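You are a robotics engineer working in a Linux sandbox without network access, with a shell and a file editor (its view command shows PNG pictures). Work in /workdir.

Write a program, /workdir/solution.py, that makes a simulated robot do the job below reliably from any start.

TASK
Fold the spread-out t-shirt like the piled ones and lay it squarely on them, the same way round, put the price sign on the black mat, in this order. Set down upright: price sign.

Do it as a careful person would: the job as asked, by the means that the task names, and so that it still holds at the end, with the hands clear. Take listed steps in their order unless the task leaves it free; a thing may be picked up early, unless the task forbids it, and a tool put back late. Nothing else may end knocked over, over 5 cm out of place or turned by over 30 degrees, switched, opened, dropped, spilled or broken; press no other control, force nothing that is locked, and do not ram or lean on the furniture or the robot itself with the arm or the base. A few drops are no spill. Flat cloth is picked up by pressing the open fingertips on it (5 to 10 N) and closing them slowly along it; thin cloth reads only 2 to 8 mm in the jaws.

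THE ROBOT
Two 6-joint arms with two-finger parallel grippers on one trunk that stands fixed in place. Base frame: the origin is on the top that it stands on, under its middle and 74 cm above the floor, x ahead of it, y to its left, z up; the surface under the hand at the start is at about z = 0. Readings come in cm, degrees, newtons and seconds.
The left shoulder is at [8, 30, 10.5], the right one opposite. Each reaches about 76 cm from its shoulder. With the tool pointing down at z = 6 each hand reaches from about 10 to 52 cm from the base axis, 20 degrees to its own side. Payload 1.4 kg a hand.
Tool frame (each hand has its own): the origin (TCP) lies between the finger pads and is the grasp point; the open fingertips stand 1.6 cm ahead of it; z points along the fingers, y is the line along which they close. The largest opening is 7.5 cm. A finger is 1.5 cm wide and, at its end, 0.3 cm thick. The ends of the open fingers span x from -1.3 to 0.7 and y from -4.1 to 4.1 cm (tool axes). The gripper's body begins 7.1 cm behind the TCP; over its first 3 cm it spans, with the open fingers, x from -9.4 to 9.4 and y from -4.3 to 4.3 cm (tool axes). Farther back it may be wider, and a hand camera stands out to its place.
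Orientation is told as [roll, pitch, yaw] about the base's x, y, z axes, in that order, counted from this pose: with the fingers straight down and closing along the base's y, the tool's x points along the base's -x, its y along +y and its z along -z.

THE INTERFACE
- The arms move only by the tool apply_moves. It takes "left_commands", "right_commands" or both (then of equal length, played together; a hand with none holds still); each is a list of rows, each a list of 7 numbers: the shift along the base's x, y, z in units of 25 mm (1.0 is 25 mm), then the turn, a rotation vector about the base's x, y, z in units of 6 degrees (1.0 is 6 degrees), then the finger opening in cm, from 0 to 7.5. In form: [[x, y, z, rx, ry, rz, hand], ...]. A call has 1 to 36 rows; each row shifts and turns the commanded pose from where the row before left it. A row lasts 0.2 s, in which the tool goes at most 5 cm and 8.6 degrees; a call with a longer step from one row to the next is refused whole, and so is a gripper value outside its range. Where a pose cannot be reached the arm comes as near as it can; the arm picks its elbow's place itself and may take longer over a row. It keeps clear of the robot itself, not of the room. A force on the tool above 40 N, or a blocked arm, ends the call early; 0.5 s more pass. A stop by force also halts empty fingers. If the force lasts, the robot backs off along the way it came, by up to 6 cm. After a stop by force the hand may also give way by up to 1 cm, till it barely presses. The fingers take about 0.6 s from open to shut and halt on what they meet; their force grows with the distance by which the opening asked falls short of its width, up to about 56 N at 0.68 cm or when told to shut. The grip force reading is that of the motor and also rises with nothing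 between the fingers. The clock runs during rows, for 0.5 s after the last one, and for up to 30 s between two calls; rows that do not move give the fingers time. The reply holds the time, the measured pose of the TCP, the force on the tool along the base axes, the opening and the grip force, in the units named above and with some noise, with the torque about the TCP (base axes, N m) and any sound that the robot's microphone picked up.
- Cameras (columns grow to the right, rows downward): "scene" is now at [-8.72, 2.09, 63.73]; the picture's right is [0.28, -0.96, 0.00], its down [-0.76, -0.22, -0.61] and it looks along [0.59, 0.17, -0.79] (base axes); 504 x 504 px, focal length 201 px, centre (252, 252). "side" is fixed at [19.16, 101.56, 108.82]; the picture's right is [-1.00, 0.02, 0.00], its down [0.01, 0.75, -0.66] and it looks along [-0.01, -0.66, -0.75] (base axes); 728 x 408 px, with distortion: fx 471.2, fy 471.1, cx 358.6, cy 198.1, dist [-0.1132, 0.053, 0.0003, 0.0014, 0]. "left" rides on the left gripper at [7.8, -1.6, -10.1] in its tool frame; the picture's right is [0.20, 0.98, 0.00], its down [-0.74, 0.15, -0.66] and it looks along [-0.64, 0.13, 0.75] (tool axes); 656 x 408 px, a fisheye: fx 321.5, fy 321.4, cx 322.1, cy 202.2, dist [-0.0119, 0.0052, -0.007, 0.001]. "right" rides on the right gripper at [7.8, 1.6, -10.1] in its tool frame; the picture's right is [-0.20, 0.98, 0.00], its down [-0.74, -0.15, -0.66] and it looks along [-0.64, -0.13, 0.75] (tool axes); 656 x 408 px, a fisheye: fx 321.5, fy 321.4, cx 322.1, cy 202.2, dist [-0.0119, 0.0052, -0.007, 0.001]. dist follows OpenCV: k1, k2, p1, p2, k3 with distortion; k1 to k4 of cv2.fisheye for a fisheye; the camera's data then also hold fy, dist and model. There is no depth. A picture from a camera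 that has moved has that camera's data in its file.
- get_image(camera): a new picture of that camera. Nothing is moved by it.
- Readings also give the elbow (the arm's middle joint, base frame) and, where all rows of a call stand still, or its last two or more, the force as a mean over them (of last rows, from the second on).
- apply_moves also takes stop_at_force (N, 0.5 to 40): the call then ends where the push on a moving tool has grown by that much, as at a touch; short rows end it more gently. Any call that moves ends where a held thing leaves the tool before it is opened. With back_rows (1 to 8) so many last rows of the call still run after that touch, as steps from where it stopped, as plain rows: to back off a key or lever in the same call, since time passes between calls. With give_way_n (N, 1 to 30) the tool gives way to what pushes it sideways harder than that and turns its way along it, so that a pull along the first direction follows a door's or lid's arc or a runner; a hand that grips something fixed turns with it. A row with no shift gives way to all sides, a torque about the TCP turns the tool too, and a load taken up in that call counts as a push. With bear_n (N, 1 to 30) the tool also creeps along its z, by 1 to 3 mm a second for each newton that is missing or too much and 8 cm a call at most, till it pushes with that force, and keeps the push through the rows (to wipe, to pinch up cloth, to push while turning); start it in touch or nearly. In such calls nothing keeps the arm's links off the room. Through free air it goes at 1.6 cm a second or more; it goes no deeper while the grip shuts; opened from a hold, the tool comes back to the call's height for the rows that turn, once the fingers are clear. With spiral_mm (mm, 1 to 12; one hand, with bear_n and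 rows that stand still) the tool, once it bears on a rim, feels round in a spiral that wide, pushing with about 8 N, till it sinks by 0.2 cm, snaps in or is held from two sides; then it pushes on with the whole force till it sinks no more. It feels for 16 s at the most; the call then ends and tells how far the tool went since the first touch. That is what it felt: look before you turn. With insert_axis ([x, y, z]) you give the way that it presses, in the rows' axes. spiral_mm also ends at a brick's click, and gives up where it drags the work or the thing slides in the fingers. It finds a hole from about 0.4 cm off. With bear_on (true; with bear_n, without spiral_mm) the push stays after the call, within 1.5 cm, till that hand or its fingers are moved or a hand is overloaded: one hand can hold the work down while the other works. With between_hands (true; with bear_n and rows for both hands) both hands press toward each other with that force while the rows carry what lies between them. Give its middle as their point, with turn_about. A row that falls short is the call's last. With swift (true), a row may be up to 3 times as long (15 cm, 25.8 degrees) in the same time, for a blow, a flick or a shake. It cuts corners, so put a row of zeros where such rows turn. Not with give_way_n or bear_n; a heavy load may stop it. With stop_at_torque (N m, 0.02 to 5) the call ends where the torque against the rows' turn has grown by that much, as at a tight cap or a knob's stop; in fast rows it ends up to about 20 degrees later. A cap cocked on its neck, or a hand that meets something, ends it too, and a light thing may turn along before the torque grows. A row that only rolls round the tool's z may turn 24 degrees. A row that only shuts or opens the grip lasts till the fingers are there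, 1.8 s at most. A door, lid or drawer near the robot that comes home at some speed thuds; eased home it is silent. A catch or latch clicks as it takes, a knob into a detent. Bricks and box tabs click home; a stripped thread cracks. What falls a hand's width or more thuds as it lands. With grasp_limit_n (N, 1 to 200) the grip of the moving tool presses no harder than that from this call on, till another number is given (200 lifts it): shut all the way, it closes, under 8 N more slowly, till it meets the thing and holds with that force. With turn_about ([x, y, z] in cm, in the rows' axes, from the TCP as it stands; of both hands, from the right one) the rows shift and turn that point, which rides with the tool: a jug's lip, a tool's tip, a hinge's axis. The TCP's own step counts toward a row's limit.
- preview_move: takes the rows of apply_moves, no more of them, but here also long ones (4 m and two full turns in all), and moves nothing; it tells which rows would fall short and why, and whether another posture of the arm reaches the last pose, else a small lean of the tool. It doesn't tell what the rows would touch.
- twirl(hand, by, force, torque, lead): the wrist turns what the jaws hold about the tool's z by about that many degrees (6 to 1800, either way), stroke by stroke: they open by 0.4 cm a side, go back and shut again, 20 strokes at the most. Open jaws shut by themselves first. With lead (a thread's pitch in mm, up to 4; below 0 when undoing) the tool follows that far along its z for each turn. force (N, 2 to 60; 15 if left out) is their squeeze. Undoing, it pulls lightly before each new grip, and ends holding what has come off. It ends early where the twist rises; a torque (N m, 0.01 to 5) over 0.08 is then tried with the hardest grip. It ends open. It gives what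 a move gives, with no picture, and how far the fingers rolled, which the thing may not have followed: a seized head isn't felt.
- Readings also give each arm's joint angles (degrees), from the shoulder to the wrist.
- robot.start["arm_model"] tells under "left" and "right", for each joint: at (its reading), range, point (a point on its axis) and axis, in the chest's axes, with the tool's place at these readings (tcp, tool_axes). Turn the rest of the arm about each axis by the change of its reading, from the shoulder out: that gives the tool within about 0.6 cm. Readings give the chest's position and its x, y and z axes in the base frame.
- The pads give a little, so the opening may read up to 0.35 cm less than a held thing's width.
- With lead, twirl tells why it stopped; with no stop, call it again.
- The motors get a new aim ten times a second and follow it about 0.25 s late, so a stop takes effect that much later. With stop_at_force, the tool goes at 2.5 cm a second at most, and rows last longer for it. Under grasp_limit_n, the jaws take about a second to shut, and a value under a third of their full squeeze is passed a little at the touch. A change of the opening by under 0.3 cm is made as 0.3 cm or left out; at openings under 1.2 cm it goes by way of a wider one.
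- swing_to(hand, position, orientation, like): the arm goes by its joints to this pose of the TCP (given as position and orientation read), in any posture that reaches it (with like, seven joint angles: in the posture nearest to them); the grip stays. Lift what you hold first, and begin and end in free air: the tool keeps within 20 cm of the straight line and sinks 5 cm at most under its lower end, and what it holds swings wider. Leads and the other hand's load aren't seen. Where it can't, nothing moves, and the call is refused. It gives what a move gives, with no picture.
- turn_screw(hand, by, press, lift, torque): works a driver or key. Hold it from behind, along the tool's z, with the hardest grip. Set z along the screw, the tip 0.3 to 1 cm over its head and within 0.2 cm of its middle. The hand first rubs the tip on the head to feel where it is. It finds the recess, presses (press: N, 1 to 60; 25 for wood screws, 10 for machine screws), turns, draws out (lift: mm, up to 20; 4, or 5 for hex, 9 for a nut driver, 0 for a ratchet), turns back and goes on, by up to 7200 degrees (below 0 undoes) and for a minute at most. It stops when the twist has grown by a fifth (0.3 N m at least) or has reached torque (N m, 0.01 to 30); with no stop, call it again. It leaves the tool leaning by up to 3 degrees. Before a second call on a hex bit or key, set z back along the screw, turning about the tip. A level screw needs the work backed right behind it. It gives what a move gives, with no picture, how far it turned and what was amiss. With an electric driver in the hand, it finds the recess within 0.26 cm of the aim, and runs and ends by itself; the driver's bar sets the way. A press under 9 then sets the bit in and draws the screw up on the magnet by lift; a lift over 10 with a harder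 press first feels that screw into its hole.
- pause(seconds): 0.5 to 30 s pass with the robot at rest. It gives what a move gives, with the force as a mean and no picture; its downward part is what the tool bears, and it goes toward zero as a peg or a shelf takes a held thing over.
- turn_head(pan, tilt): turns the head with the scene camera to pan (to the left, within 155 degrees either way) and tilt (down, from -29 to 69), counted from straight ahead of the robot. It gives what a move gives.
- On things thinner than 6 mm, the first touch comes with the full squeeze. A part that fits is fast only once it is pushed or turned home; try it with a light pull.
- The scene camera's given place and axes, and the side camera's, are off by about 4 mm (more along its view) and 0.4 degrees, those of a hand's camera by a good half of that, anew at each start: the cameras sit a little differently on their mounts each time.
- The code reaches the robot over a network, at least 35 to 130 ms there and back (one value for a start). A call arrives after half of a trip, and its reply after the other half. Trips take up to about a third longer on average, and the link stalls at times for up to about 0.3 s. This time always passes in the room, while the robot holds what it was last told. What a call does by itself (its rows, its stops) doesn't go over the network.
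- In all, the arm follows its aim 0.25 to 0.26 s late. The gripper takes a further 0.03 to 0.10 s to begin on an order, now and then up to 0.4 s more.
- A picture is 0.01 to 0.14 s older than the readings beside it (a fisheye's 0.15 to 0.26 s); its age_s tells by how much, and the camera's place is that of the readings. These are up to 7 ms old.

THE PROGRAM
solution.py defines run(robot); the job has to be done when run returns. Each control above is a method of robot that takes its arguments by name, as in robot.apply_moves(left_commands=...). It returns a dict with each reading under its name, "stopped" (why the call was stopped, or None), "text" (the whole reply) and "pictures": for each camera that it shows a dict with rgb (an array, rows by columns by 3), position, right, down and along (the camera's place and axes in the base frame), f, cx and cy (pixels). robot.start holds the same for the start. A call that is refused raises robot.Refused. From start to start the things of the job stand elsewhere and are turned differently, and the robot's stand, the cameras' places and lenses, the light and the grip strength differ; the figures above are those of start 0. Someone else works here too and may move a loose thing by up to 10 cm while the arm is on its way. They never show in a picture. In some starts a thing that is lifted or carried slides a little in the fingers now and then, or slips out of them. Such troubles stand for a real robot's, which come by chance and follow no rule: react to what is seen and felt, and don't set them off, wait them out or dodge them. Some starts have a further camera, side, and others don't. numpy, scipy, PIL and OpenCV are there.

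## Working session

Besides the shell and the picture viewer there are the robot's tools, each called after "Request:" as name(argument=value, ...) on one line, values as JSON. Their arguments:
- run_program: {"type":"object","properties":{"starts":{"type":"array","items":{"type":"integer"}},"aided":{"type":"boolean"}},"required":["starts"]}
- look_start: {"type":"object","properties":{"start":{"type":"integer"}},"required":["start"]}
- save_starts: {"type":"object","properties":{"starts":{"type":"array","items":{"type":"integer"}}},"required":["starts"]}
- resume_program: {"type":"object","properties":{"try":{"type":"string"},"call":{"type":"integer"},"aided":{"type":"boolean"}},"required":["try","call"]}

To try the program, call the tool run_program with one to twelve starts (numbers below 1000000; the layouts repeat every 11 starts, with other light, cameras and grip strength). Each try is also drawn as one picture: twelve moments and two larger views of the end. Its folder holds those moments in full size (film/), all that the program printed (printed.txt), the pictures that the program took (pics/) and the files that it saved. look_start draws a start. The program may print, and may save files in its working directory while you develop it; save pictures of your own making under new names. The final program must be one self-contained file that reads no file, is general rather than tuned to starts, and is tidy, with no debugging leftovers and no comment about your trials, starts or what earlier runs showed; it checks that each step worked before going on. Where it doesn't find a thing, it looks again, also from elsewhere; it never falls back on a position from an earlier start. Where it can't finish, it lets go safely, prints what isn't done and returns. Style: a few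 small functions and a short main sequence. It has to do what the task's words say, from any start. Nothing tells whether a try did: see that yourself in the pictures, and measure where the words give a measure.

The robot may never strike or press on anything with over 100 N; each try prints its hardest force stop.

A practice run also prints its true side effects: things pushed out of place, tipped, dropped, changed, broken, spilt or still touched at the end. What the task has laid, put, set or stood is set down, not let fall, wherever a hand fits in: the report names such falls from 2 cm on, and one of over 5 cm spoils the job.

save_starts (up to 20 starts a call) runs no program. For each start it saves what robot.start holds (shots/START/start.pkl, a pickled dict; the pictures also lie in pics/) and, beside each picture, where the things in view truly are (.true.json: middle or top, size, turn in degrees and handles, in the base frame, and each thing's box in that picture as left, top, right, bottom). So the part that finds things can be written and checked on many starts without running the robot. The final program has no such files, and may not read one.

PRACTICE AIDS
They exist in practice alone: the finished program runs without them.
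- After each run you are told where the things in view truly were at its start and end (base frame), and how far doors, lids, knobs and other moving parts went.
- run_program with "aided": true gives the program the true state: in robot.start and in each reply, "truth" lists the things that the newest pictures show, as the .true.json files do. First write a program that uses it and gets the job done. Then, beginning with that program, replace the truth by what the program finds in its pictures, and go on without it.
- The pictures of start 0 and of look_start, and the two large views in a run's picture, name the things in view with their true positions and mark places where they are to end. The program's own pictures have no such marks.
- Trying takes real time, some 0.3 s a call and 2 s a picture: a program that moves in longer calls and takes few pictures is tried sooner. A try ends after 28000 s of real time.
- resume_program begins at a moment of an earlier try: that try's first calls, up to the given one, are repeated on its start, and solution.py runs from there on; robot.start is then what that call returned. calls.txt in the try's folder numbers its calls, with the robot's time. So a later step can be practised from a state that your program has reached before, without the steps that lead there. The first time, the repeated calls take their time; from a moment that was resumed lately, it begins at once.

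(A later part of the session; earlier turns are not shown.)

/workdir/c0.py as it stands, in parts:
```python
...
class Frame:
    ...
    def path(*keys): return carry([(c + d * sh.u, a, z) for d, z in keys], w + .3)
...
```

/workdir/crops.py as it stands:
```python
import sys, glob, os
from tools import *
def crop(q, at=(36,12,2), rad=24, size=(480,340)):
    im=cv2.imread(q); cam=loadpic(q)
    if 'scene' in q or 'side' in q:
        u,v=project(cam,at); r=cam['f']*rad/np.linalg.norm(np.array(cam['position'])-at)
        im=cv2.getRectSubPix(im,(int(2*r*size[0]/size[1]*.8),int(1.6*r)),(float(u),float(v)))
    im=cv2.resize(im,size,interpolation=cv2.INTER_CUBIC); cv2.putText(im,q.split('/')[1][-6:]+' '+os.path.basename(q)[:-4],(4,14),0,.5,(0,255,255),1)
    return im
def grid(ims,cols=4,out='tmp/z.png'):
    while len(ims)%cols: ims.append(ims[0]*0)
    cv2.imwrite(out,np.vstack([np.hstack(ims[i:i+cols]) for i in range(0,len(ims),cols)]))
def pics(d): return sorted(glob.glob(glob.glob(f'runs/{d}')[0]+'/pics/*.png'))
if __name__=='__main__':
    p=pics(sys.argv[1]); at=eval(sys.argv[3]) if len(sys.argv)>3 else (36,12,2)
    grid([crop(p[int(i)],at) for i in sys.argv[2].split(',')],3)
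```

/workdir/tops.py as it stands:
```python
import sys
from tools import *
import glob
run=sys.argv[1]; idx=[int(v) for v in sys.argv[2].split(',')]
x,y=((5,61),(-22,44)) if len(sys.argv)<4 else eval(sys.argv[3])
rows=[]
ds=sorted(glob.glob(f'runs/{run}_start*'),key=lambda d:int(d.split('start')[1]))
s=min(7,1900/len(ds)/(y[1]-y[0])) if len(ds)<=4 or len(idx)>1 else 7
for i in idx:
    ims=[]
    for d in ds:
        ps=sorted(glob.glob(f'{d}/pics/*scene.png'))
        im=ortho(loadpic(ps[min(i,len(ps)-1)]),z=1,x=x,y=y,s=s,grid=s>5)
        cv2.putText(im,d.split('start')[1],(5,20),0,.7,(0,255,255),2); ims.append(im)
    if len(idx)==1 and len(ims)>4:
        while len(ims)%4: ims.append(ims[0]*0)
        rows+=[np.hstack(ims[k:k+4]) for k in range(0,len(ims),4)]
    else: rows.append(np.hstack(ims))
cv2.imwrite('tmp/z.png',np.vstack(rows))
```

Request:
run_program(starts=[0,1,2,3,4,5,6,7], aided=true)

```text
start 0: the program crashed; ended at 124 s after 73 calls; force stops 0; side effects: tee pile was pushed out of place; tee pile was pushed out of place; festival tee is still touched; picture: runs/016_start0/film.png
truly, at the start (base frame, cm): red t-shirt middle [34.5, 12.1, 0.2], its own corners (two of the hem, then the upper outer ends) [[59.9, -0.9, 0.2], [54.9, 32.0, 0.2], [19.4, 35.4, 0.3], [26.9, -14.5, 0.3]], the middle of its top edge [14.4, 9.1, 0.2], 100% lying open; price sign middle [16.4, -16.8, 3.0], turned 103.0 degrees; black mat top [21.0, 47.0, 0.2], turned 90.0 degrees; folded red t-shirt middle [44.2, 52.2, 3.1], turned 91.0 degrees; folded red t-shirt middle [43.1, 52.9, 1.0], turned 89.0 degrees
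truly, at the end (base frame, cm): red t-shirt middle [34.3, 27.2, 3.1], its own corners (two of the hem, then the upper outer ends) [[32.1, 19.5, 0.1], [27.3, 34.1, 0.5], [29.5, 25.2, 0.1], [29.4, 24.0, 0.3]], the middle of its top edge [22.2, 27.9, 0.2], 30% lying open; price sign middle [16.4, -16.8, 3.0], turned 103.0 degrees; black mat top [21.0, 47.0, 0.2], turned 90.0 degrees; folded red t-shirt middle [45.8, 16.1, 1.0], turned 105.0 degrees; folded red t-shirt middle [42.6, 45.6, 1.0], turned 92.0 degrees
Traceback (most recent call last):
  File "solution.py", line 314, in run
    stack(b, sh, c1, a1, P)
    ~~~~~^^^^^^^^^^^^^^^^^^
  File "solution.py", line 281, in stack
    b.go(carry([(E, A, 6.5)], w + .3), 2., 'drag')
    ~~~~^^^^^^^^^^^^^^^^^^^^^^^^^^^^^^^^^^^^^^^^^^
  File "solution.py", line 109, in go
    raise RuntimeError('no path')
RuntimeError: no path

start 1: the program crashed; ended at 124 s after 73 calls; force stops 0; side effects: tee pile was pushed out of place; tee pile was pushed out of place; festival tee is still touched; picture: runs/016_start1/film.png
truly, at the start (base frame, cm): red t-shirt middle [29.6, 3.5, 0.2], its own corners (two of the hem, then the upper outer ends) [[55.4, -8.7, 0.2], [49.3, 24.1, 0.2], [13.7, 26.2, 0.2], [22.9, -23.4, 0.3]], the middle of its top edge [9.7, -0.2, 0.2], 100% lying open; price sign middle [5.8, -14.6, 3.0], turned 131.0 degrees; black mat top [21.0, 47.0, 0.2], turned 90.0 degrees; folded red t-shirt middle [44.2, 52.2, 3.1], turned 91.0 degrees; folded red t-shirt middle [43.1, 52.9, 1.0], turned 89.0 degrees
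truly, at the end (base frame, cm): red t-shirt middle [34.8, 26.0, 3.2], its own corners (two of the hem, then the upper outer ends) [[29.4, 14.4, 2.4], [28.1, 33.5, 0.6], [27.6, 26.8, 0.2], [32.1, 25.5, 0.8]], the middle of its top edge [22.5, 24.9, 0.2], 31% lying open; price sign middle [5.8, -14.6, 3.0], turned 131.0 degrees; black mat top [21.0, 47.0, 0.2], turned 90.0 degrees; folded red t-shirt middle [44.6, 14.7, 1.0], turned 96.0 degrees; folded red t-shirt middle [42.6, 44.1, 1.0], turned 93.0 degrees
Traceback (most recent call last):
  File "solution.py", line 314, in run
    stack(b, sh, c1, a1, P)
    ~~~~~^^^^^^^^^^^^^^^^^^
  File "solution.py", line 281, in stack
    b.go(carry([(E, A, 6.5)], w + .3), 2., 'drag')
    ~~~~^^^^^^^^^^^^^^^^^^^^^^^^^^^^^^^^^^^^^^^^^^
  File "solution.py", line 109, in go
    raise RuntimeError('no path')
RuntimeError: no path

start 2: the program crashed; ended at 115 s after 73 calls; force stops 0; side effects: tee pile was pushed out of place; tee pile was pushed out of place; festival tee is still touched; picture: runs/016_start2/film.png
truly, at the start (base frame, cm): red t-shirt middle [31.8, 7.8, 0.2], its own corners (two of the hem, then the upper outer ends) [[55.8, -7.6, 0.2], [54.0, 25.6, 0.2], [19.0, 32.4, 0.3], [21.6, -18.0, 0.3]], the middle of its top edge [11.5, 6.7, 0.2], 100% lying open; price sign middle [10.7, -14.0, 3.0], turned -60.0 degrees; black mat top [21.0, 47.0, 0.2], turned 90.0 degrees; folded red t-shirt middle [44.2, 52.2, 3.1], turned 91.0 degrees; folded red t-shirt middle [43.1, 52.9, 1.0], turned 89.0 degrees
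truly, at the end (base frame, cm): red t-shirt middle [36.5, 27.1, 2.9], its own corners (two of the hem, then the upper outer ends) [[35.1, 18.8, 0.1], [30.5, 34.5, 0.2], [30.7, 26.4, 0.1], [30.2, 24.6, 0.1]], the middle of its top edge [24.9, 28.5, 0.2], 30% lying open; price sign middle [10.7, -14.0, 3.0], turned -60.0 degrees; black mat top [21.0, 47.0, 0.2], turned 90.0 degrees; folded red t-shirt middle [48.2, 10.8, 1.0], turned 80.0 degrees; folded red t-shirt middle [43.8, 46.3, 1.0], turned 84.0 degrees
Traceback (most recent call last):
  File "solution.py", line 314, in run
    stack(b, sh, c1, a1, P)
    ~~~~~^^^^^^^^^^^^^^^^^^
  File "solution.py", line 281, in stack
    b.go(carry([(E, A, 6.5)], w + .3), 2., 'drag')
    ~~~~^^^^^^^^^^^^^^^^^^^^^^^^^^^^^^^^^^^^^^^^^^
  File "solution.py", line 109, in go
    raise RuntimeError('no path')
RuntimeError: no path

start 3: the program crashed; ended at 123 s after 73 calls; force stops 0; side effects: tee pile was pushed out of place; tee pile was pushed out of place; festival tee is still touched; picture: runs/016_start3/film.png
truly, at the start (base frame, cm): red t-shirt middle [35.4, 11.7, 0.2], its own corners (two of the hem, then the upper outer ends) [[59.7, -3.3, 0.2], [57.3, 29.9, 0.2], [22.2, 36.0, 0.3], [25.8, -14.3, 0.3]], the middle of its top edge [15.2, 10.2, 0.2], 100% lying open; price sign middle [2.1, -13.1, 3.0], turned -128.0 degrees; black mat top [21.0, 47.0, 0.2], turned 90.0 degrees; folded red t-shirt middle [44.2, 52.2, 3.1], turned 91.0 degrees; folded red t-shirt middle [43.1, 52.9, 1.0], turned 89.0 degrees
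truly, at the end (base frame, cm): red t-shirt middle [33.1, 15.6, 3.2], its own corners (two of the hem, then the upper outer ends) [[37.2, 5.6, 1.1], [19.5, 16.4, 1.4], [28.7, 8.4, 0.4], [31.0, 9.6, 2.7]], the middle of its top edge [27.9, 5.4, 0.8], 30% lying open; price sign middle [2.1, -13.1, 3.0], turned -128.0 degrees; black mat top [21.0, 47.0, 0.2], turned 90.0 degrees; folded red t-shirt middle [42.0, 17.7, 1.0], turned 79.0 degrees; folded red t-shirt middle [43.6, 43.1, 1.0], turned 89.0 degrees
Traceback (most recent call last):
  File "solution.py", line 314, in run
    stack(b, sh, c1, a1, P)
    ~~~~~^^^^^^^^^^^^^^^^^^
  File "solution.py", line 281, in stack
    b.go(carry([(E, A, 6.5)], w + .3), 2., 'drag')
    ~~~~^^^^^^^^^^^^^^^^^^^^^^^^^^^^^^^^^^^^^^^^^^
  File "solution.py", line 109, in go
    raise RuntimeError('no path')
RuntimeError: no path

start 4: the program ran to its end; ended at 163 s after 87 calls; force stops 1, the hardest at 40 N; side effects: tee pile was pushed out of place; tee pile was pushed out of place; picture: runs/016_start4/film.png
truly, at the start (base frame, cm): red t-shirt middle [33.3, 11.3, 0.2], its own corners (two of the hem, then the upper outer ends) [[58.1, -2.8, 0.2], [54.6, 30.3, 0.2], [19.2, 35.2, 0.3], [24.5, -15.0, 0.3]], the middle of its top edge [13.1, 9.2, 0.2], 100% lying open; price sign middle [7.7, -9.5, 3.0], turned -133.0 degrees; black mat top [21.0, 47.0, 0.2], turned 90.0 degrees; folded red t-shirt middle [44.2, 52.2, 3.1], turned 91.0 degrees; folded red t-shirt middle [43.1, 52.9, 1.0], turned 89.0 degrees
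truly, at the end (base frame, cm): red t-shirt middle [18.9, 3.1, 1.9], its own corners (two of the hem, then the upper outer ends) [[23.0, 5.6, 0.1], [13.2, 8.0, 0.2], [16.6, -1.6, 3.0], [13.4, -5.4, 0.1]], the middle of its top edge [8.8, 4.1, 0.2], 26% lying open; price sign middle [7.7, -9.5, 3.0], turned -133.0 degrees; black mat top [21.0, 47.0, 0.2], turned 90.0 degrees; folded red t-shirt middle [47.5, 48.1, 1.0], turned 54.0 degrees; folded red t-shirt middle [50.3, 51.9, 3.1], turned 65.0 degrees

start 5: the program crashed; ended at 139 s after 73 calls; force stops 0; side effects: tee pile was pushed out of place; tee pile was pushed out of place; festival tee is still touched; picture: runs/016_start5/film.png
truly, at the start (base frame, cm): red t-shirt middle [31.8, 12.5, 0.2], its own corners (two of the hem, then the upper outer ends) [[55.5, -3.4, 0.2], [54.4, 29.8, 0.2], [19.5, 37.3, 0.3], [21.1, -13.1, 0.3]], the middle of its top edge [11.5, 11.8, 0.2], 100% lying open; price sign middle [1.6, -12.9, 3.0], turned -110.0 degrees; black mat top [21.0, 47.0, 0.2], turned 90.0 degrees; folded red t-shirt middle [44.2, 52.2, 3.1], turned 91.0 degrees; folded red t-shirt middle [43.1, 52.9, 1.0], turned 89.0 degrees
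truly, at the end (base frame, cm): red t-shirt middle [32.9, 15.1, 2.9], its own corners (two of the hem, then the upper outer ends) [[45.6, 6.3, 2.7], [22.5, 10.0, 0.7], [29.1, 7.9, 0.3], [37.5, 5.9, 2.6]], the middle of its top edge [29.5, 4.8, 0.2], 33% lying open; price sign middle [1.6, -12.9, 3.0], turned -110.0 degrees; black mat top [21.0, 47.0, 0.2], turned 90.0 degrees; folded red t-shirt middle [43.6, 13.9, 1.0], turned 93.0 degrees; folded red t-shirt middle [42.5, 43.8, 1.0], turned 94.0 degrees
Traceback (most recent call last):
  File "solution.py", line 314, in run
    stack(b, sh, c1, a1, P)
    ~~~~~^^^^^^^^^^^^^^^^^^
  File "solution.py", line 281, in stack
    b.go(carry([(E, A, 6.5)], w + .3), 2., 'drag')
    ~~~~^^^^^^^^^^^^^^^^^^^^^^^^^^^^^^^^^^^^^^^^^^
  File "solution.py", line 109, in go
    raise RuntimeError('no path')
RuntimeError: no path

start 6: the program ran to its end; ended at 155 s after 87 calls; force stops 0; side effects: tee pile was pushed out of place; picture: runs/016_start6/film.png
truly, at the start (base frame, cm): red t-shirt middle [34.2, 5.0, 0.2], its own corners (two of the hem, then the upper outer ends) [[57.8, -11.1, 0.2], [56.9, 22.2, 0.2], [22.1, 29.9, 0.3], [23.4, -20.5, 0.3]], the middle of its top edge [13.9, 4.5, 0.2], 100% lying open; price sign middle [1.7, -17.4, 3.0], turned -119.0 degrees; black mat top [21.0, 47.0, 0.2], turned 90.0 degrees; folded red t-shirt middle [44.2, 52.2, 3.1], turned 91.0 degrees; folded red t-shirt middle [43.1, 52.9, 1.0], turned 89.0 degrees
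truly, at the end (base frame, cm): red t-shirt middle [50.0, 37.3, 1.6], its own corners (two of the hem, then the upper outer ends) [[53.7, 28.8, 0.9], [37.1, 34.6, 1.8], [51.2, 32.0, 1.1], [48.8, 32.1, 0.6]], the middle of its top edge [44.2, 26.8, 0.4], 30% lying open; price sign middle [1.7, -17.4, 3.0], turned -119.0 degrees; black mat top [21.0, 47.0, 0.2], turned 90.0 degrees; folded red t-shirt middle [43.1, 51.1, 1.0], turned 97.0 degrees

start 7: the program crashed; ended at 144 s after 73 calls; force stops 0; side effects: tee pile was pushed out of place; tee pile was pushed out of place; festival tee is still touched; picture: runs/016_start7/film.png
truly, at the start (base frame, cm): red t-shirt middle [30.3, 8.9, 0.2], its own corners (two of the hem, then the upper outer ends) [[53.7, -7.5, 0.2], [53.3, 25.8, 0.2], [18.9, 33.9, 0.2], [19.1, -16.4, 0.3]], the middle of its top edge [10.1, 8.7, 0.2], 100% lying open; price sign middle [2.7, -16.4, 3.0], turned 53.0 degrees; black mat top [21.0, 47.0, 0.2], turned 90.0 degrees; folded red t-shirt middle [44.2, 52.2, 3.1], turned 91.0 degrees; folded red t-shirt middle [43.1, 52.9, 1.0], turned 89.0 degrees
truly, at the end (base frame, cm): red t-shirt middle [34.1, 28.5, 2.9], its own corners (two of the hem, then the upper outer ends) [[29.2, 14.6, 0.3], [31.4, 38.9, 0.4], [29.8, 30.9, 0.1], [29.0, 20.2, 0.5]], the middle of its top edge [20.7, 29.3, 0.2], 36% lying open; price sign middle [2.7, -16.4, 3.0], turned 53.0 degrees; black mat top [21.0, 47.0, 0.2], turned 90.0 degrees; folded red t-shirt middle [44.1, 15.7, 1.0], turned 93.0 degrees; folded red t-shirt middle [42.7, 47.2, 1.0], turned 90.0 degrees
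Traceback (most recent call last):
  File "solution.py", line 314, in run
    stack(b, sh, c1, a1, P)
    ~~~~~^^^^^^^^^^^^^^^^^^
  File "solution.py", line 281, in stack
    b.go(carry([(E, A, 6.5)], w + .3), 2., 'drag')
    ~~~~^^^^^^^^^^^^^^^^^^^^^^^^^^^^^^^^^^^^^^^^^^
  File "solution.py", line 109, in go
    raise RuntimeError('no path')
RuntimeError: no path
```

```bash
cd /workdir && cat runs/016_start0/log.txt | cut -c1-220 && python tops.py 016 3,4,5,6
```

```text
{'width': 4.5, 'taut': 0.4, 'drag': 1.5, 'H': 17.5, 'taper': 0.4, 'inset': 2.2, 'hw': 4.5, 'bias': 2.4, 'h': 17.5, 'back': 14, 'speed': 3.0, 'grab': 1.5}
away 1s  |l [28.5 42.2 11.8] e[ 0.5  0.2 -0.2] r[0 0 1] F[4 3 2] g7.51 |r [ 33.9 -32.6  11.9] e[-0.1  0.4 -0.1] r[ 1  1 -2] F[5 1 3] g7.51
    {'corners': [[26.9, -14.5, 0.3], [59.9, -0.9, 0.2], [54.9, 32.0, 0.2], [19.4, 35.4, 0.3]], 'top_z': 0.8, 'own_corners': [[59.9, -0.9, 0.2], [54.9, 32.0, 0.2], [19.4, 35.4, 0.3], [26.9, -14.5, 0.3]], 'neck': [14.4, 9.
    [44.2, 52.2, 3.1] 91.0 0
    [43.1, 52.9, 1.0] 89.0 0
away 2s  |l [28.4 42.3 11.7] e[ 0.4  0.3 -0.3] r[0 0 0] F[5 3 1] g7.51 |r [ 34.1 -32.6  11.9] e[ 0.1  0.4 -0.1] r[1 1 0] F[5 1 3] g7.51
<[36.  12.4] a=8.6 45.0x33.3>
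    {'corners': [[26.9, -14.5, 0.3], [59.9, -0.9, 0.2], [54.9, 32.0, 0.2], [19.4, 35.4, 0.3]], 'top_z': 0.8, 'own_corners': [[59.9, -0.9, 0.2], [54.9, 32.0, 0.2], [19.4, 35.4, 0.3], [26.9, -14.5, 0.3]], 'neck': [14.4, 9.
    [44.2, 52.2, 3.1] 91.0 0
    [43.1, 52.9, 1.0] 89.0 0
down 5s  |l [44.8 23.9  1.1] e[-0.9  0.   0.6] r[ 0  1 -1] F[-1  0  1] g6.00 |r [22.3 -1.4  1.1] e[-0.7 -0.7  0.6] r[-1  1  1] F[0 0 2] g6.00
spin 9s  |l [30.  24.1  0.3] e[1.4 0.2 0.9] r[ 0 -3 -2] F[3 2 7] g6.00 |r [33.3 -8.9  0.3] e[-1.1  0.2  1. ] r[ 1  0 -2] F[-6 -2  3] g6.00
up 10s  |l [29.1 24.   8.5] e[ 0.5  0.1 -0.5] r[ 0 -1  0] F[-1  2 -2] g6.00 |r [34.3 -8.4  7.8] e[-0.1  0.7 -1.2] r[1 0 0] F[ 0  0 -1] g6.00
away 11s  |l [28.1 42.  11.9] e[ 0.1 -0.  -0.1] r[ 1 -1  3] F[-4 -2 -3] g6.00 |r [ 33.7 -32.9  11.1] e[-0.3  0.1 -0.9] r[ 0  1 -1] F[ 0  0 -3] g6.00
<[32.2  8.9] a=57.6 44.2x33.3>
    {'corners': [[45.3, -15.5, 0.2], [57.5, 18.4, 0.2], [29.3, 36.0, 0.2], [4.9, 14.2, 0.1]], 'top_z': 1.1, 'own_corners': [[57.5, 18.4, 0.2], [29.3, 36.0, 0.2], [4.9, 14.2, 0.1], [45.3, -15.5, 0.2]], 'neck': [19.7, -8.0
    [44.2, 52.2, 3.1] 91.0 0
    [43.1, 52.9, 1.0] 89.0 0
hover 14s  |r [ 29.9 -11.3   4. ] e[-0.6 -0.3  0.5] r[0 1 0] F[0 0 2] g4.49 |l [50.  20.1  4. ] e[-0.5  0.2  0.5] r[ 0  1 -1] F[-7  0 -3] g4.49
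touch 15s  |r [ 30.8 -10.6   0.9] e[0.3 0.4 0.1] r[1 0 0] F[-1  1  3] g4.49 |l [51.1 19.9  1.7] e[ 0.5 -0.   0.9] r[ 0 -1  0] F[0 0 2] g4.49
pinch 23s  |r [ 31.2 -10.6   0.2] F[-2  0  8] g0.46 |l [51.2 19.8  0. ] F[4 0 8] g0.49
lift 26s  |r [18.8 -3.5 16.3] e[-0.   0.7 -1.2] r[1 1 1] F[ 1 -1 -2] g0.43 |l [39.6 27.4 16.3] e[ 0.3 -0.1 -1.2] r[0 0 1] F[ 4 -2  3] g0.49
lay 29s  |r [ 31.3 -11.6   1.7] e[0.  0.4 0.2] r[ 1 -1 -1] F[-1  2  2] g0.43 |l [51.4 19.4  0.9] e[-0.4 -0.2 -0.6] r[-1  0  0] F[-12   2  -2] g0.49
off 31s  |r [ 32.6 -12.6   8.1] e[ 0.1  0.2 -1.4] r[ 0  0 -1] F[ 0  0 -1] g2.55 |l [53.1 19.1  7.4] e[-0.   0.3 -2.1] r[0 1 0] F[-2  0 -1] g2.49
away 32s  |l [28.6 42.2 10.7] e[ 0.6  0.2 -1.3] r[0 0 3] F[5 3 2] g2.49 |r [ 33.6 -33.1  11. ] e[-0.4 -0.1 -1. ] r[-1  0  0] F[-2  0 -3] g2.55
<[31.1  8.8] a=57.6 44.6x27.7>
    {'corners': [[31.5, -14.5, 1.5], [53.3, 20.2, 1.6], [31.0, 34.7, 0.3], [5.2, 10.3, 0.1]], 'top_z': 2.2, 'own_corners': [[49.1, 22.9, 0.2], [31.0, 34.7, 0.3], [5.2, 10.3, 0.1], [27.0, -3.7, 0.1]], 'neck': [21.8, -10.6
    [44.2, 52.2, 3.1] 91.0 0
    [43.1, 52.9, 1.0] 89.0 0
hover 35s  |r [15.8 -3.2  3.6] e[-0.3 -0.3  0.1] r[0 0 1] F[0 0 2] g4.55 |l [35.1 28.7  3. ] e[-0.7  0.  -0.5] r[ 0  1 -1] F[0 0 1] g4.47
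touch 36s  |r [16.1 -2.6  0.9] e[-0.   0.3  0.1] r[0 0 1] F[0 0 2] g4.55 |l [36.4 28.8  1. ] e[0.6 0.1 0.2] r[0 0 0] F[0 1 2] g4.47
pinch 46s  |r [16.3 -2.5  0.3] F[0 1 8] g0.29 |l [36.4 28.8  0. ] F[0 2 9] g0.43
lift 48s  |r [26.4 -9.6 16.1] e[-0.9  0.9 -1.4] r[ 1  2 -1] F[-1  2 -2] g0.29 |l [46.9 22.2 17.4] e[-0.4  0.4 -0.1] r[ 1 -1  0] F[-6 -1 -4] g0.29
lay 51s  |r [15.8 -3.   1.8] e[0.1 0.2 0.3] r[ 0 -1  1] F[0 0 2] g0.29 |l [35.3 29.   0.9] e[-0.4 -0.2 -0.6] r[0 2 1] F[ 6 -1  0] g0.29
off 53s  |r [14.5 -2.1  8.3] e[ 0.1  0.3 -1.2] r[ 0 -1  0] F[ 1  0 -2] g2.49 |l [34.8 30.2  8.5] e[ 0.3  0.2 -1. ] r[ 1 -1  0] F[ 0  0 -2] g2.49
away 55s  |l [27.8 41.6 11.6] e[-0.2 -0.4 -0.4] r[ 0 -1  1] F[-4 -4 -3] g2.49 |r [ 33.8 -33.2  11.5] e[-0.2 -0.2 -0.5] r[-1 -1 -1] F[-6  1 -2] g2.49
<[32.5  7.4] a=59.0 44.1x20.3>
    {'corners': [[30.1, -13.9, 1.7], [52.2, 20.4, 0.9], [34.6, 31.3, 2.0], [13.8, -5.6, 1.7]], 'top_z': 2.9, 'own_corners': [[48.5, 22.7, 0.2], [39.1, 28.4, 0.1], [25.8, -1.8, 0.9], [26.9, -3.2, 0.1]], 'neck': [20.3, -9.
    [44.2, 52.2, 3.1] 91.0 0
    [43.1, 52.9, 1.0] 89.0 0
hover 59s  |l [26.  14.2  3.2] e[-1.   0.6 -0.3] r[1 2 0] F[0 2 2] g4.49 |r [40.5  5.   3.2] e[-0.1 -0.4 -0.3] r[ 0  0 -1] F[-9 -7 -3] g4.47
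touch 60s  |l [27.7 13.   1.2] e[ 0.7 -0.6  0.4] r[0 0 0] F[ 0 -1  3] g4.49 |r [40.7  5.3  1.7] e[ 0.1 -0.1  0.9] r[ 0 -1 -1] F[1 0 2] g4.47
pinch 70s  |l [29.3 11.8  0.5] F[0 0 9] g0.38 |r [40.7  5.4  0.7] F[ 1 -1  9] g0.38
lift 72s  |l [19.3  1.4 16.6] e[-0.2 -0.4 -0.9] r[-2  0 -1] F[ 0  4 -4] g0.38 |r [33.1 -6.3 16.1] e[-0.5  0.4 -1.4] r[0 1 0] F[2 4 4] g0.38
top 73s  |l [19.4  1.8 17.2] e[-0.1  0.  -0.3] r[-1  0  0] F[ 0  2 -5] g0.38 |r [33.1 -6.9 16.9] e[-0.5 -0.2 -0.6] r[-1  2  0] F[1 4 2] g0.38
lay 76s  |l [30.7 20.4  1.6] e[-0.1 -0.2 -0.4] r[-1  0  1] F[-1 -2  4] g0.38 |r [43.7 11.4  1.6] e[-1.3 -0.7 -0.4] r[-1  1  1] F[-9 -8  0] g0.38
off 78s  |l [32.  21.8  8.5] e[ 0.4 -0.1 -1.5] r[ 0 -1  0] F[ 0 -1 -3] g2.49 |r [45.3 13.1  7. ] e[-0.4 -0.3 -3. ] r[-1  1  1] F[ 4  2 -1] g2.46
away 82s  |l [27.9 41.8 10.8] e[-0.1 -0.2 -1.2] r[ 0 -1 -1] F[-4 -2 -3] g2.49 |r [ 33.8 -32.8  10.4] e[-0.2  0.2 -1.6] r[1 0 1] F[-5  0 -3] g2.46
<[31.9  7.5] a=56.1 24.6x22.5>
    {'corners': [[36.4, -5.4, 0.8], [45.8, 11.2, 1.0], [29.9, 22.8, 2.3], [16.6, 5.1, 1.5]], 'top_z': 3.9, 'own_corners': [[36.9, 4.0, 0.1], [22.0, 7.6, 0.3], [30.5, 4.1, 0.4], [31.6, 3.3, 0.6]], 'neck': [24.8, -0.5, 0.2
    [44.2, 52.2, 3.1] 91.0 0
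    [43.1, 52.9, 1.0] 89.0 0
down 84s  |l [32.1  9.4  2.1] e[-0.9  0.2 -0.4] r[ 0  1 -1] F[0 1 3] g7.45
spin 88s  |l [21.3  9.   0.7] e[ 1.3 -1.4  0.4] r[-3 -3  2] F[ 4 -4  7] g7.45
up 89s  |l [20.3 10.1  8.6] e[ 0.3 -0.3 -0.4] r[-1 -1  1] F[ 1  1 -2] g7.45
aside 92s  |l [21.7 55.4 14.1] e[-0.3  0.4  0.1] r[1 0 0] F[-2 -4 -3] g7.45
    {'corners': [[11.6, -2.3, 0.8], [30.3, -0.2, 1.3], [29.9, 20.0, 2.8], [8.4, 19.8, 1.5]], 'top_z': 4.0, 'own_corners': [[19.3, 2.6, 0.1], [13.3, 16.8, 0.3], [15.6, 7.9, 0.1], [15.7, 6.6, 0.3]], 'neck': [8.4, 10.0, 0.2
    [44.2, 52.2, 3.1] 91.0 0
    [43.1, 52.9, 1.0] 89.0 0
<[19.5  9.6] a=3.0 25.0x21.2>
over 95s  |l [43.1 65.2  3.5] e[-0.9 -0.2  0.5] r[-1  0  0] F[-5 -5 -1] g7.45
push 102s  |l [43.6 22.7  1.7] e[-0.4  0.7 -0.1] r[ 1  1 -1] F[5 1 2] g7.45
off 104s  |l [44.4 26.2 12.3] e[ 0.4  0.2 -0.7] r[0 0 1] F[ 0 -1 -2] g7.45
away 106s  |l [27.9 41.9 12. ] e[-0.1 -0.1  0. ] r[0 1 3] F[5 2 2] g7.45 |r [ 33.7 -32.9  10.5] e[-0.3  0.1 -1.5] r[0 0 1] F[-4  0 -2] g2.46
    {'corners': [[11.6, -2.3, 0.8], [30.3, -0.2, 1.3], [29.9, 20.0, 2.8], [8.4, 19.8, 1.5]], 'top_z': 4.0, 'own_corners': [[19.3, 2.6, 0.1], [13.3, 16.8, 0.3], [15.6, 7.9, 0.1], [15.7, 6.6, 0.3]], 'neck': [8.4, 10.0, 0.2
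    [42.6, 45.6, 1.0] 92.0 0
    [45.6, 16.2, 1.0] 104.0 0
hover 110s  |l [29.3 19.3  4.9] e[-0.8  0.7  0.4] r[1 2 1] F[0 0 1] g4.47 |r [30.6  1.1  3.9] e[-0.4 -0.7 -0.6] r[-1  0 -1] F[0 0 1] g4.47
touch 111s  |l [30.8 18.3  2. ] e[ 0.7 -0.3  0.2] r[0 0 0] F[0 2 2] g4.47 |r [31.4  2.2  2.1] e[0.4 0.4 0.3] r[ 0 -1 -1] F[ 1 -2  2] g4.47
pinch 120s  |l [31.  17.8  0.7] F[-3  0  8] g0.43 |r [31.2  2.6  0.9] F[2 1 8] g0.43
drag 124s  |l [41.7 36.   8. ] e[-0.6 -0.8 -0. ] r[-2  0  1] F[-5 -5 -3] g0.41 |r [41.9 19.3  8.1] e[-0.9 -0.1  0.1] r[0 1 2] F[-4 -4  0] g0.20
```

View /workdir/runs/016_start0/film.png

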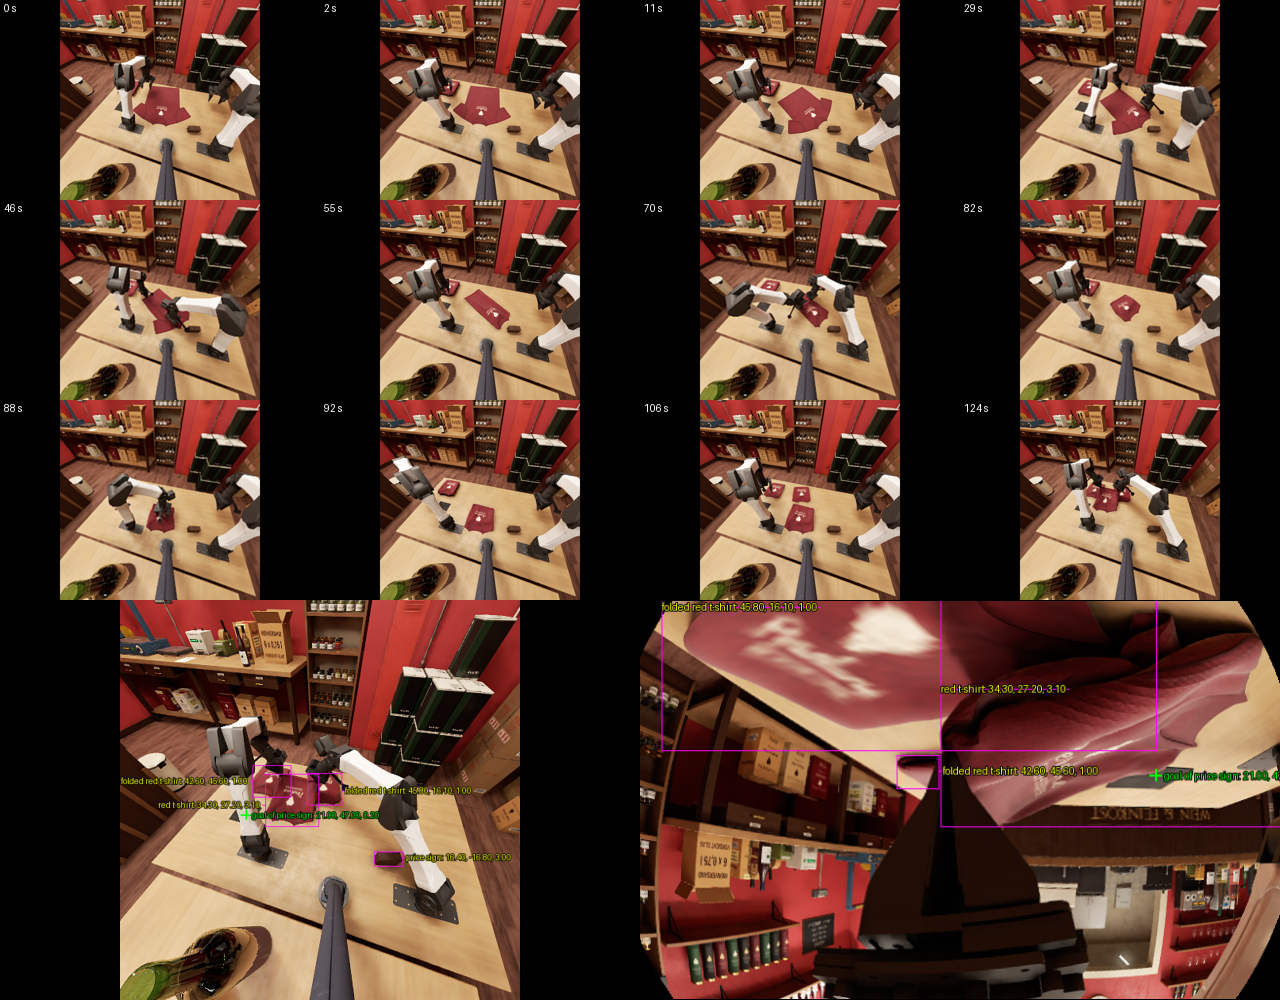

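View /workdir/tmp/z.png

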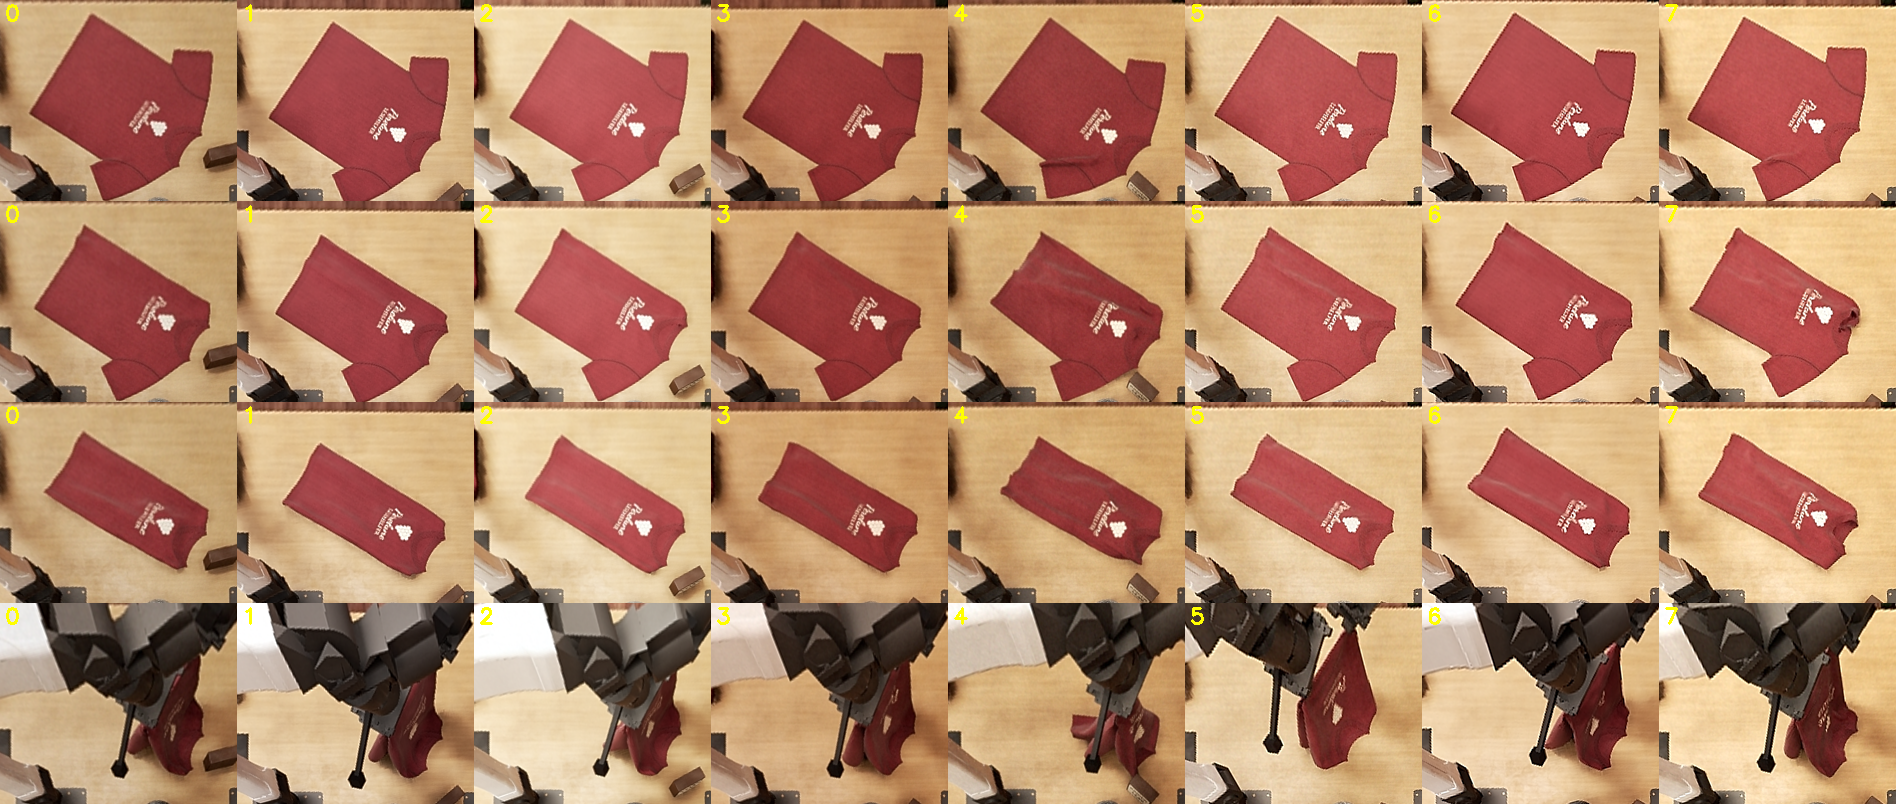

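```bash
cd /workdir && for i in 0 1 2 3 4 5 6 7; do echo start $i; grep -E "^<|own_corners" runs/016_start$i/log.txt | sed -n '8,12p' | sed -E "s/.*'top_z'/top_z/" | cut -c1-200; grep -E "^pinch" runs/016_start$i/log.txt; done; ls runs/016_start0/pics/*.png
```

```text
start 0
<[32.5  7.4] a=59.0 44.1x20.3>
top_z: 2.9, 'own_corners': [[48.5, 22.7, 0.2], [39.1, 28.4, 0.1], [25.8, -1.8, 0.9], [26.9, -3.2, 0.1]], 'neck': [20.3, -9.7, 0.2]}
<[31.9  7.5] a=56.1 24.6x22.5>
top_z: 3.9, 'own_corners': [[36.9, 4.0, 0.1], [22.0, 7.6, 0.3], [30.5, 4.1, 0.4], [31.6, 3.3, 0.6]], 'neck': [24.8, -0.5, 0.2]}
top_z: 4.0, 'own_corners': [[19.3, 2.6, 0.1], [13.3, 16.8, 0.3], [15.6, 7.9, 0.1], [15.7, 6.6, 0.3]], 'neck': [8.4, 10.0, 0.2]}
pinch 23s  |r [ 31.2 -10.6   0.2] F[-2  0  8] g0.46 |l [51.2 19.8  0. ] F[4 0 8] g0.49
pinch 46s  |r [16.3 -2.5  0.3] F[0 1 8] g0.29 |l [36.4 28.8  0. ] F[0 2 9] g0.43
pinch 70s  |l [29.3 11.8  0.5] F[0 0 9] g0.38 |r [40.7  5.4  0.7] F[ 1 -1  9] g0.38
pinch 120s  |l [31.  17.8  0.7] F[-3  0  8] g0.43 |r [31.2  2.6  0.9] F[2 1 8] g0.43
start 1
<[30.1  7.3] a=59.8 43.6x19.6>
top_z: 2.7, 'own_corners': [[46.3, 23.4, 0.2], [37.2, 28.4, 0.1], [27.0, -6.0, 0.5], [25.0, -0.7, 0.1]], 'neck': [20.2, -10.9, 0.2]}
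<[29.8  7.3] a=58.1 25.0x21.2>
top_z: 3.6, 'own_corners': [[35.9, -1.6, 0.6], [20.3, 7.9, 0.5], [25.6, 3.0, 0.4], [29.2, 5.4, 0.5]], 'neck': [24.8, -2.4, 0.2]}
top_z: 3.6, 'own_corners': [[17.0, -1.8, 0.6], [13.7, 16.6, 0.5], [13.5, 9.6, 0.2], [18.0, 8.3, 0.6]], 'neck': [8.9, 6.7, 0.2]}
pinch 24s  |r [ 28.8 -10.7   0.1] F[2 0 7] g0.36 |l [49.1 18.7  0. ] F[0 1 9] g0.42
pinch 46s  |r [14.8 -2.9  0.3] F[1 3 9] g0.47 |l [35.1 27.9  0.1] F[2 1 9] g0.27
pinch 70s  |l [26.4 12.1  0.5] F[-2  0  8] g0.55 |r [38.1  5.7  0.7] F[4 4 9] g0.72
pinch 120s  |l [29.8 18.   0.6] F[-2  1  9] g0.62 |r [31.7  2.7  0.9] F[ 0 -1  8] g0.75
start 2
<[31.8  6.3] a=59.3 43.3x19.8>
top_z: 2.1, 'own_corners': [[49.0, 23.0, 0.2], [39.3, 27.0, 0.2], [27.4, -6.2, 0.5], [26.6, -0.9, 0.1]], 'neck': [21.6, -10.6, 0.2]}
<[31.   6.6] a=57.8 24.3x22.8>
top_z: 3.7, 'own_corners': [[38.1, 3.4, 0.1], [22.3, 8.0, 0.1], [29.1, 2.6, 0.1], [30.8, 2.2, 0.2]], 'neck': [24.5, -1.1, 0.2]}
top_z: 3.7, 'own_corners': [[21.1, 1.8, 0.1], [16.0, 17.3, 0.1], [15.2, 8.7, 0.1], [15.9, 7.1, 0.1]], 'neck': [9.6, 10.5, 0.2]}
pinch 20s  |r [ 30.7 -11.1   0.2] F[-1  1  8] g0.33 |l [49.8 18.3  0.3] F[ 5 -1  9] g0.30
pinch 38s  |r [16.2 -3.5  0.4] F[0 0 7] g0.26 |l [35.7 27.   0.2] F[0 1 9] g0.30
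pinch 62s  |l [28.3 11.3  0.7] F[-3  0  8] g0.63 |r [40.1  5.2  0.6] F[3 1 8] g0.33
pinch 110s  |l [32.4 16.6  1.4] F[0 2 8] g0.43 |r [31.1  1.2  0.7] F[-2 -2  9] g0.40
start 3
<[31.3  7.6] a=59.8 43.3x19.1>
top_z: 2.5, 'own_corners': [[47.3, 23.9, 0.2], [37.5, 28.9, 0.2], [28.1, -4.5, 0.5], [25.9, -0.4, 0.1]], 'neck': [21.4, -9.6, 0.2]}
<[30.2  8.1] a=57.0 24.8x22.3>
top_z: 3.7, 'own_corners': [[36.6, -1.0, 0.7], [17.9, 10.3, 1.4], [27.3, 3.1, 0.7], [29.7, 4.0, 0.6]], 'neck': [26.8, -1.0, 0.2]}
top_z: 3.7, 'own_corners': [[15.5, -0.6, 0.7], [14.1, 21.2, 1.4], [13.4, 9.4, 0.7], [15.7, 7.9, 0.5]], 'neck': [9.7, 7.5, 0.2]}
pinch 23s  |r [ 30.2 -11.    0.3] F[0 1 8] g0.33 |l [49.6 19.5  0.2] F[2 0 8] g0.45
pinch 45s  |r [15.7 -2.4  0.5] F[1 0 8] g0.45 |l [35.8 28.   0.1] F[2 1 9] g0.51
pinch 70s  |l [28.1 11.5  1.1] F[-1  1 10] g0.60 |r [39.1  6.5  0.9] F[3 2 9] g0.66
pinch 119s  |l [31.8 17.2  2. ] F[-1  2  8] g0.00 |r [30.4  2.1  0.9] F[1 0 8] g0.72
start 4
<[32.3  5.1] a=60.2 43.4x19.3>
top_z: 3.0, 'own_corners': [[47.1, 20.7, 0.2], [40.6, 26.9, 0.2], [26.3, -1.3, 0.5], [25.3, -4.4, 0.1]], 'neck': [19.8, -11.1, 0.2]}
<[24.7 10. ] a=75.0 25.6x11.9>
top_z: 5.3, 'own_corners': [[29.6, 11.8, 0.1], [19.6, 6.4, 0.4], [28.3, 2.1, 3.5], [26.4, -4.0, 0.1]], 'neck': [18.4, 2.5, 0.2]}
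top_z: 5.0, 'own_corners': [[22.9, 5.6, 0.1], [13.2, 8.0, 0.2], [16.6, -1.7, 3.0], [13.4, -5.4, 0.1]], 'neck': [8.8, 4.1, 0.2]}
pinch 30s  |r [ 27.7 -10.9  -0. ] F[1 1 8] g0.31 |l [49.8 17.4  0.1] F[2 0 9] g0.20
pinch 53s  |r [15.1 -3.   0.3] F[0 2 8] g0.27 |l [36.8 26.1  0.1] F[0 1 9] g0.31
pinch 84s  |l [29.3  8.4  0.1] F[-1  0  9] g0.62 |r [39.5  3.   0.7] F[4 2 8] g0.00
pinch 132s  |l [25.4 14.   0.2] F[-4  5  8] g0.00 |r [30.5  9.4  1. ] F[ 2 -3  6] g0.00
start 5
<[32.3  7.5] a=59.9 44.2x19.8>
top_z: 2.7, 'own_corners': [[49.0, 23.1, 0.2], [37.9, 28.3, 0.8], [26.1, -3.2, 1.0], [26.8, -2.4, 0.1]], 'neck': [21.5, -10.4, 0.2]}
<[35.1 14.6] a=62.5 25.1x23.4>
top_z: 3.7, 'own_corners': [[42.4, 5.3, 0.2], [24.9, 13.8, 0.7], [30.6, 9.9, 0.3], [38.4, 6.6, 0.1]], 'neck': [28.2, 5.9, 0.2]}
top_z: 3.7, 'own_corners': [[24.2, -1.8, 0.2], [12.7, 14.3, 0.7], [15.8, 8.2, 0.2], [21.4, 1.3, 0.1]], 'neck': [11.6, 5.9, 0.2]}
pinch 36s  |r [ 30.2 -10.8   0.2] F[-1  0  9] g0.42 |l [50.7 19.3  0.1] F[ 2 -1  9] g0.45
pinch 59s  |r [16.  -2.5  0.5] F[0 1 9] g0.27 |l [36.7 28.3  0.2] F[0 0 8] g0.33
pinch 89s  |l [29.5 11.3  0.3] F[-2  0  9] g0.45 |r [40.6  6.1  0.8] F[4 1 7] g0.30
pinch 134s  |l [30.1 22.1  0.4] F[-1  2  8] g0.00 |r [32.4  2.2  0.7] F[2 1 9] g0.21
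start 6
<[33.4  7. ] a=58.3 44.3x19.6>
top_z: 2.4, 'own_corners': [[49.3, 22.0, 0.2], [39.4, 27.0, 0.2], [30.2, -5.1, 0.5], [26.8, -2.2, 0.1]], 'neck': [20.7, -10.1, 0.2]}
<[32.3  8.5] a=55.1 25.2x22.6>
top_z: 4.0, 'own_corners': [[36.5, 2.5, 0.1], [21.1, 10.5, 0.3], [32.6, 3.2, 1.7], [31.7, 4.1, 0.2]], 'neck': [24.7, 0.1, 0.2]}
top_z: 4.1, 'own_corners': [[17.5, 2.5, 0.1], [15.0, 19.6, 0.2], [15.6, 6.3, 1.7], [15.8, 7.5, 0.1]], 'neck': [8.6, 10.7, 0.2]}
pinch 25s  |r [ 30.6 -10.6   0.2] F[1 3 8] g0.46 |l [51.3 19.7  0.3] F[4 0 8] g0.31
pinch 47s  |r [16.5 -2.6  0.5] F[0 0 8] g0.45 |l [37.6 28.7  0.2] F[-3  0  8] g0.29
pinch 72s  |l [30.2 11.5  1. ] F[-3  3  8] g0.71 |r [41.3  5.2  0.9] F[4 3 7] g0.41
pinch 126s  |l [32.1 18.3  2.1] F[0 1 9] g0.00 |r [30.5  2.5  1.2] F[0 0 8] g0.69
start 7
<[32.5  9.3] a=60.1 43.4x19.8>
top_z: 3.2, 'own_corners': [[49.1, 25.4, 0.2], [39.2, 29.8, 0.2], [24.0, -1.0, 0.1], [33.1, 0.8, 0.1]], 'neck': [23.2, -8.2, 0.2]}
<[31.2 10.3] a=58.6 26.1x23.3>
top_z: 4.1, 'own_corners': [[40.0, 1.3, 0.5], [20.2, 14.2, 1.8], [27.0, 8.2, 0.1], [36.8, 4.2, 0.1]], 'neck': [25.6, 0.0, 0.2]}
top_z: 4.4, 'own_corners': [[22.6, -2.9, 0.2], [15.9, 19.6, 1.7], [16.3, 10.2, 0.1], [20.6, 0.4, 0.1]], 'neck': [9.6, 5.6, 0.2]}
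pinch 25s  |r [32.4 -9.9 -0. ] F[-1  2  9] g0.20 |l [50.2 21.1  0.1] F[ 2 -1  8] g0.33
pinch 53s  |r [18.  -2.2  0.3] F[-1 -2  9] g0.29 |l [36.5 29.3  0.1] F[-1  1  9] g0.30
pinch 92s  |l [30.3 13.8  0.5] F[0 0 9] g0.69 |r [41.3  8.7 -0.1] F[2 1 8] g0.20
pinch 139s  |l [30.7 19.7  0.4] F[0 3 9] g0.18 |r [36.4  5.   0.9] F[1 1 7] g0.00
runs/016_start0/pics/000_left.png
runs/016_start0/pics/000_right.png
runs/016_start0/pics/000_scene.png
runs/016_start0/pics/000_side.png
runs/016_start0/pics/002_scene.png
runs/016_start0/pics/004_scene.png
runs/016_start0/pics/011_scene.png
runs/016_start0/pics/014_right.png
runs/016_start0/pics/015_left.png
runs/016_start0/pics/018_right.png
runs/016_start0/pics/019_left.png
runs/016_start0/pics/025_scene.png
runs/016_start0/pics/028_right.png
runs/016_start0/pics/029_left.png
runs/016_start0/pics/032_right.png
runs/016_start0/pics/033_left.png
runs/016_start0/pics/039_scene.png
runs/016_start0/pics/043_left.png
runs/016_start0/pics/044_right.png
runs/016_start0/pics/047_left.png
runs/016_start0/pics/048_right.png
runs/016_start0/pics/051_scene.png
runs/016_start0/pics/053_left.png
runs/016_start0/pics/054_right.png
runs/016_start0/pics/058_scene.png
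runs/016_start0/pics/065_scene.png
runs/016_start0/pics/066_scene.png
runs/016_start0/pics/072_scene.png
runs/016_start0/pics/075_left.png
runs/016_start0/pics/076_right.png
runs/016_start0/pics/079_left.png
runs/016_start0/pics/080_right.png
runs/016_start0/pics/082_left.png
runs/016_start0/pics/083_right.png
runs/016_start0/pics/084_side.png
```

```bash
cd /workdir && python tops.py 016 7 "((12,50),(-12,30))" && cp tmp/z.png tmp/z1.png && python - <<'E'
from crops import *
ims=[]
for s in (0,1,2,3,6,7):
    p=pics(f'016_start{s}')
    sel=[q for q in p if os.path.basename(q)[:3] in('051','053','054','058')]
    ims+=[crop(q,(30,6,3),20,(470,310)) for q in sel]
grid(ims,4)
E
```

```text
(no output)
```

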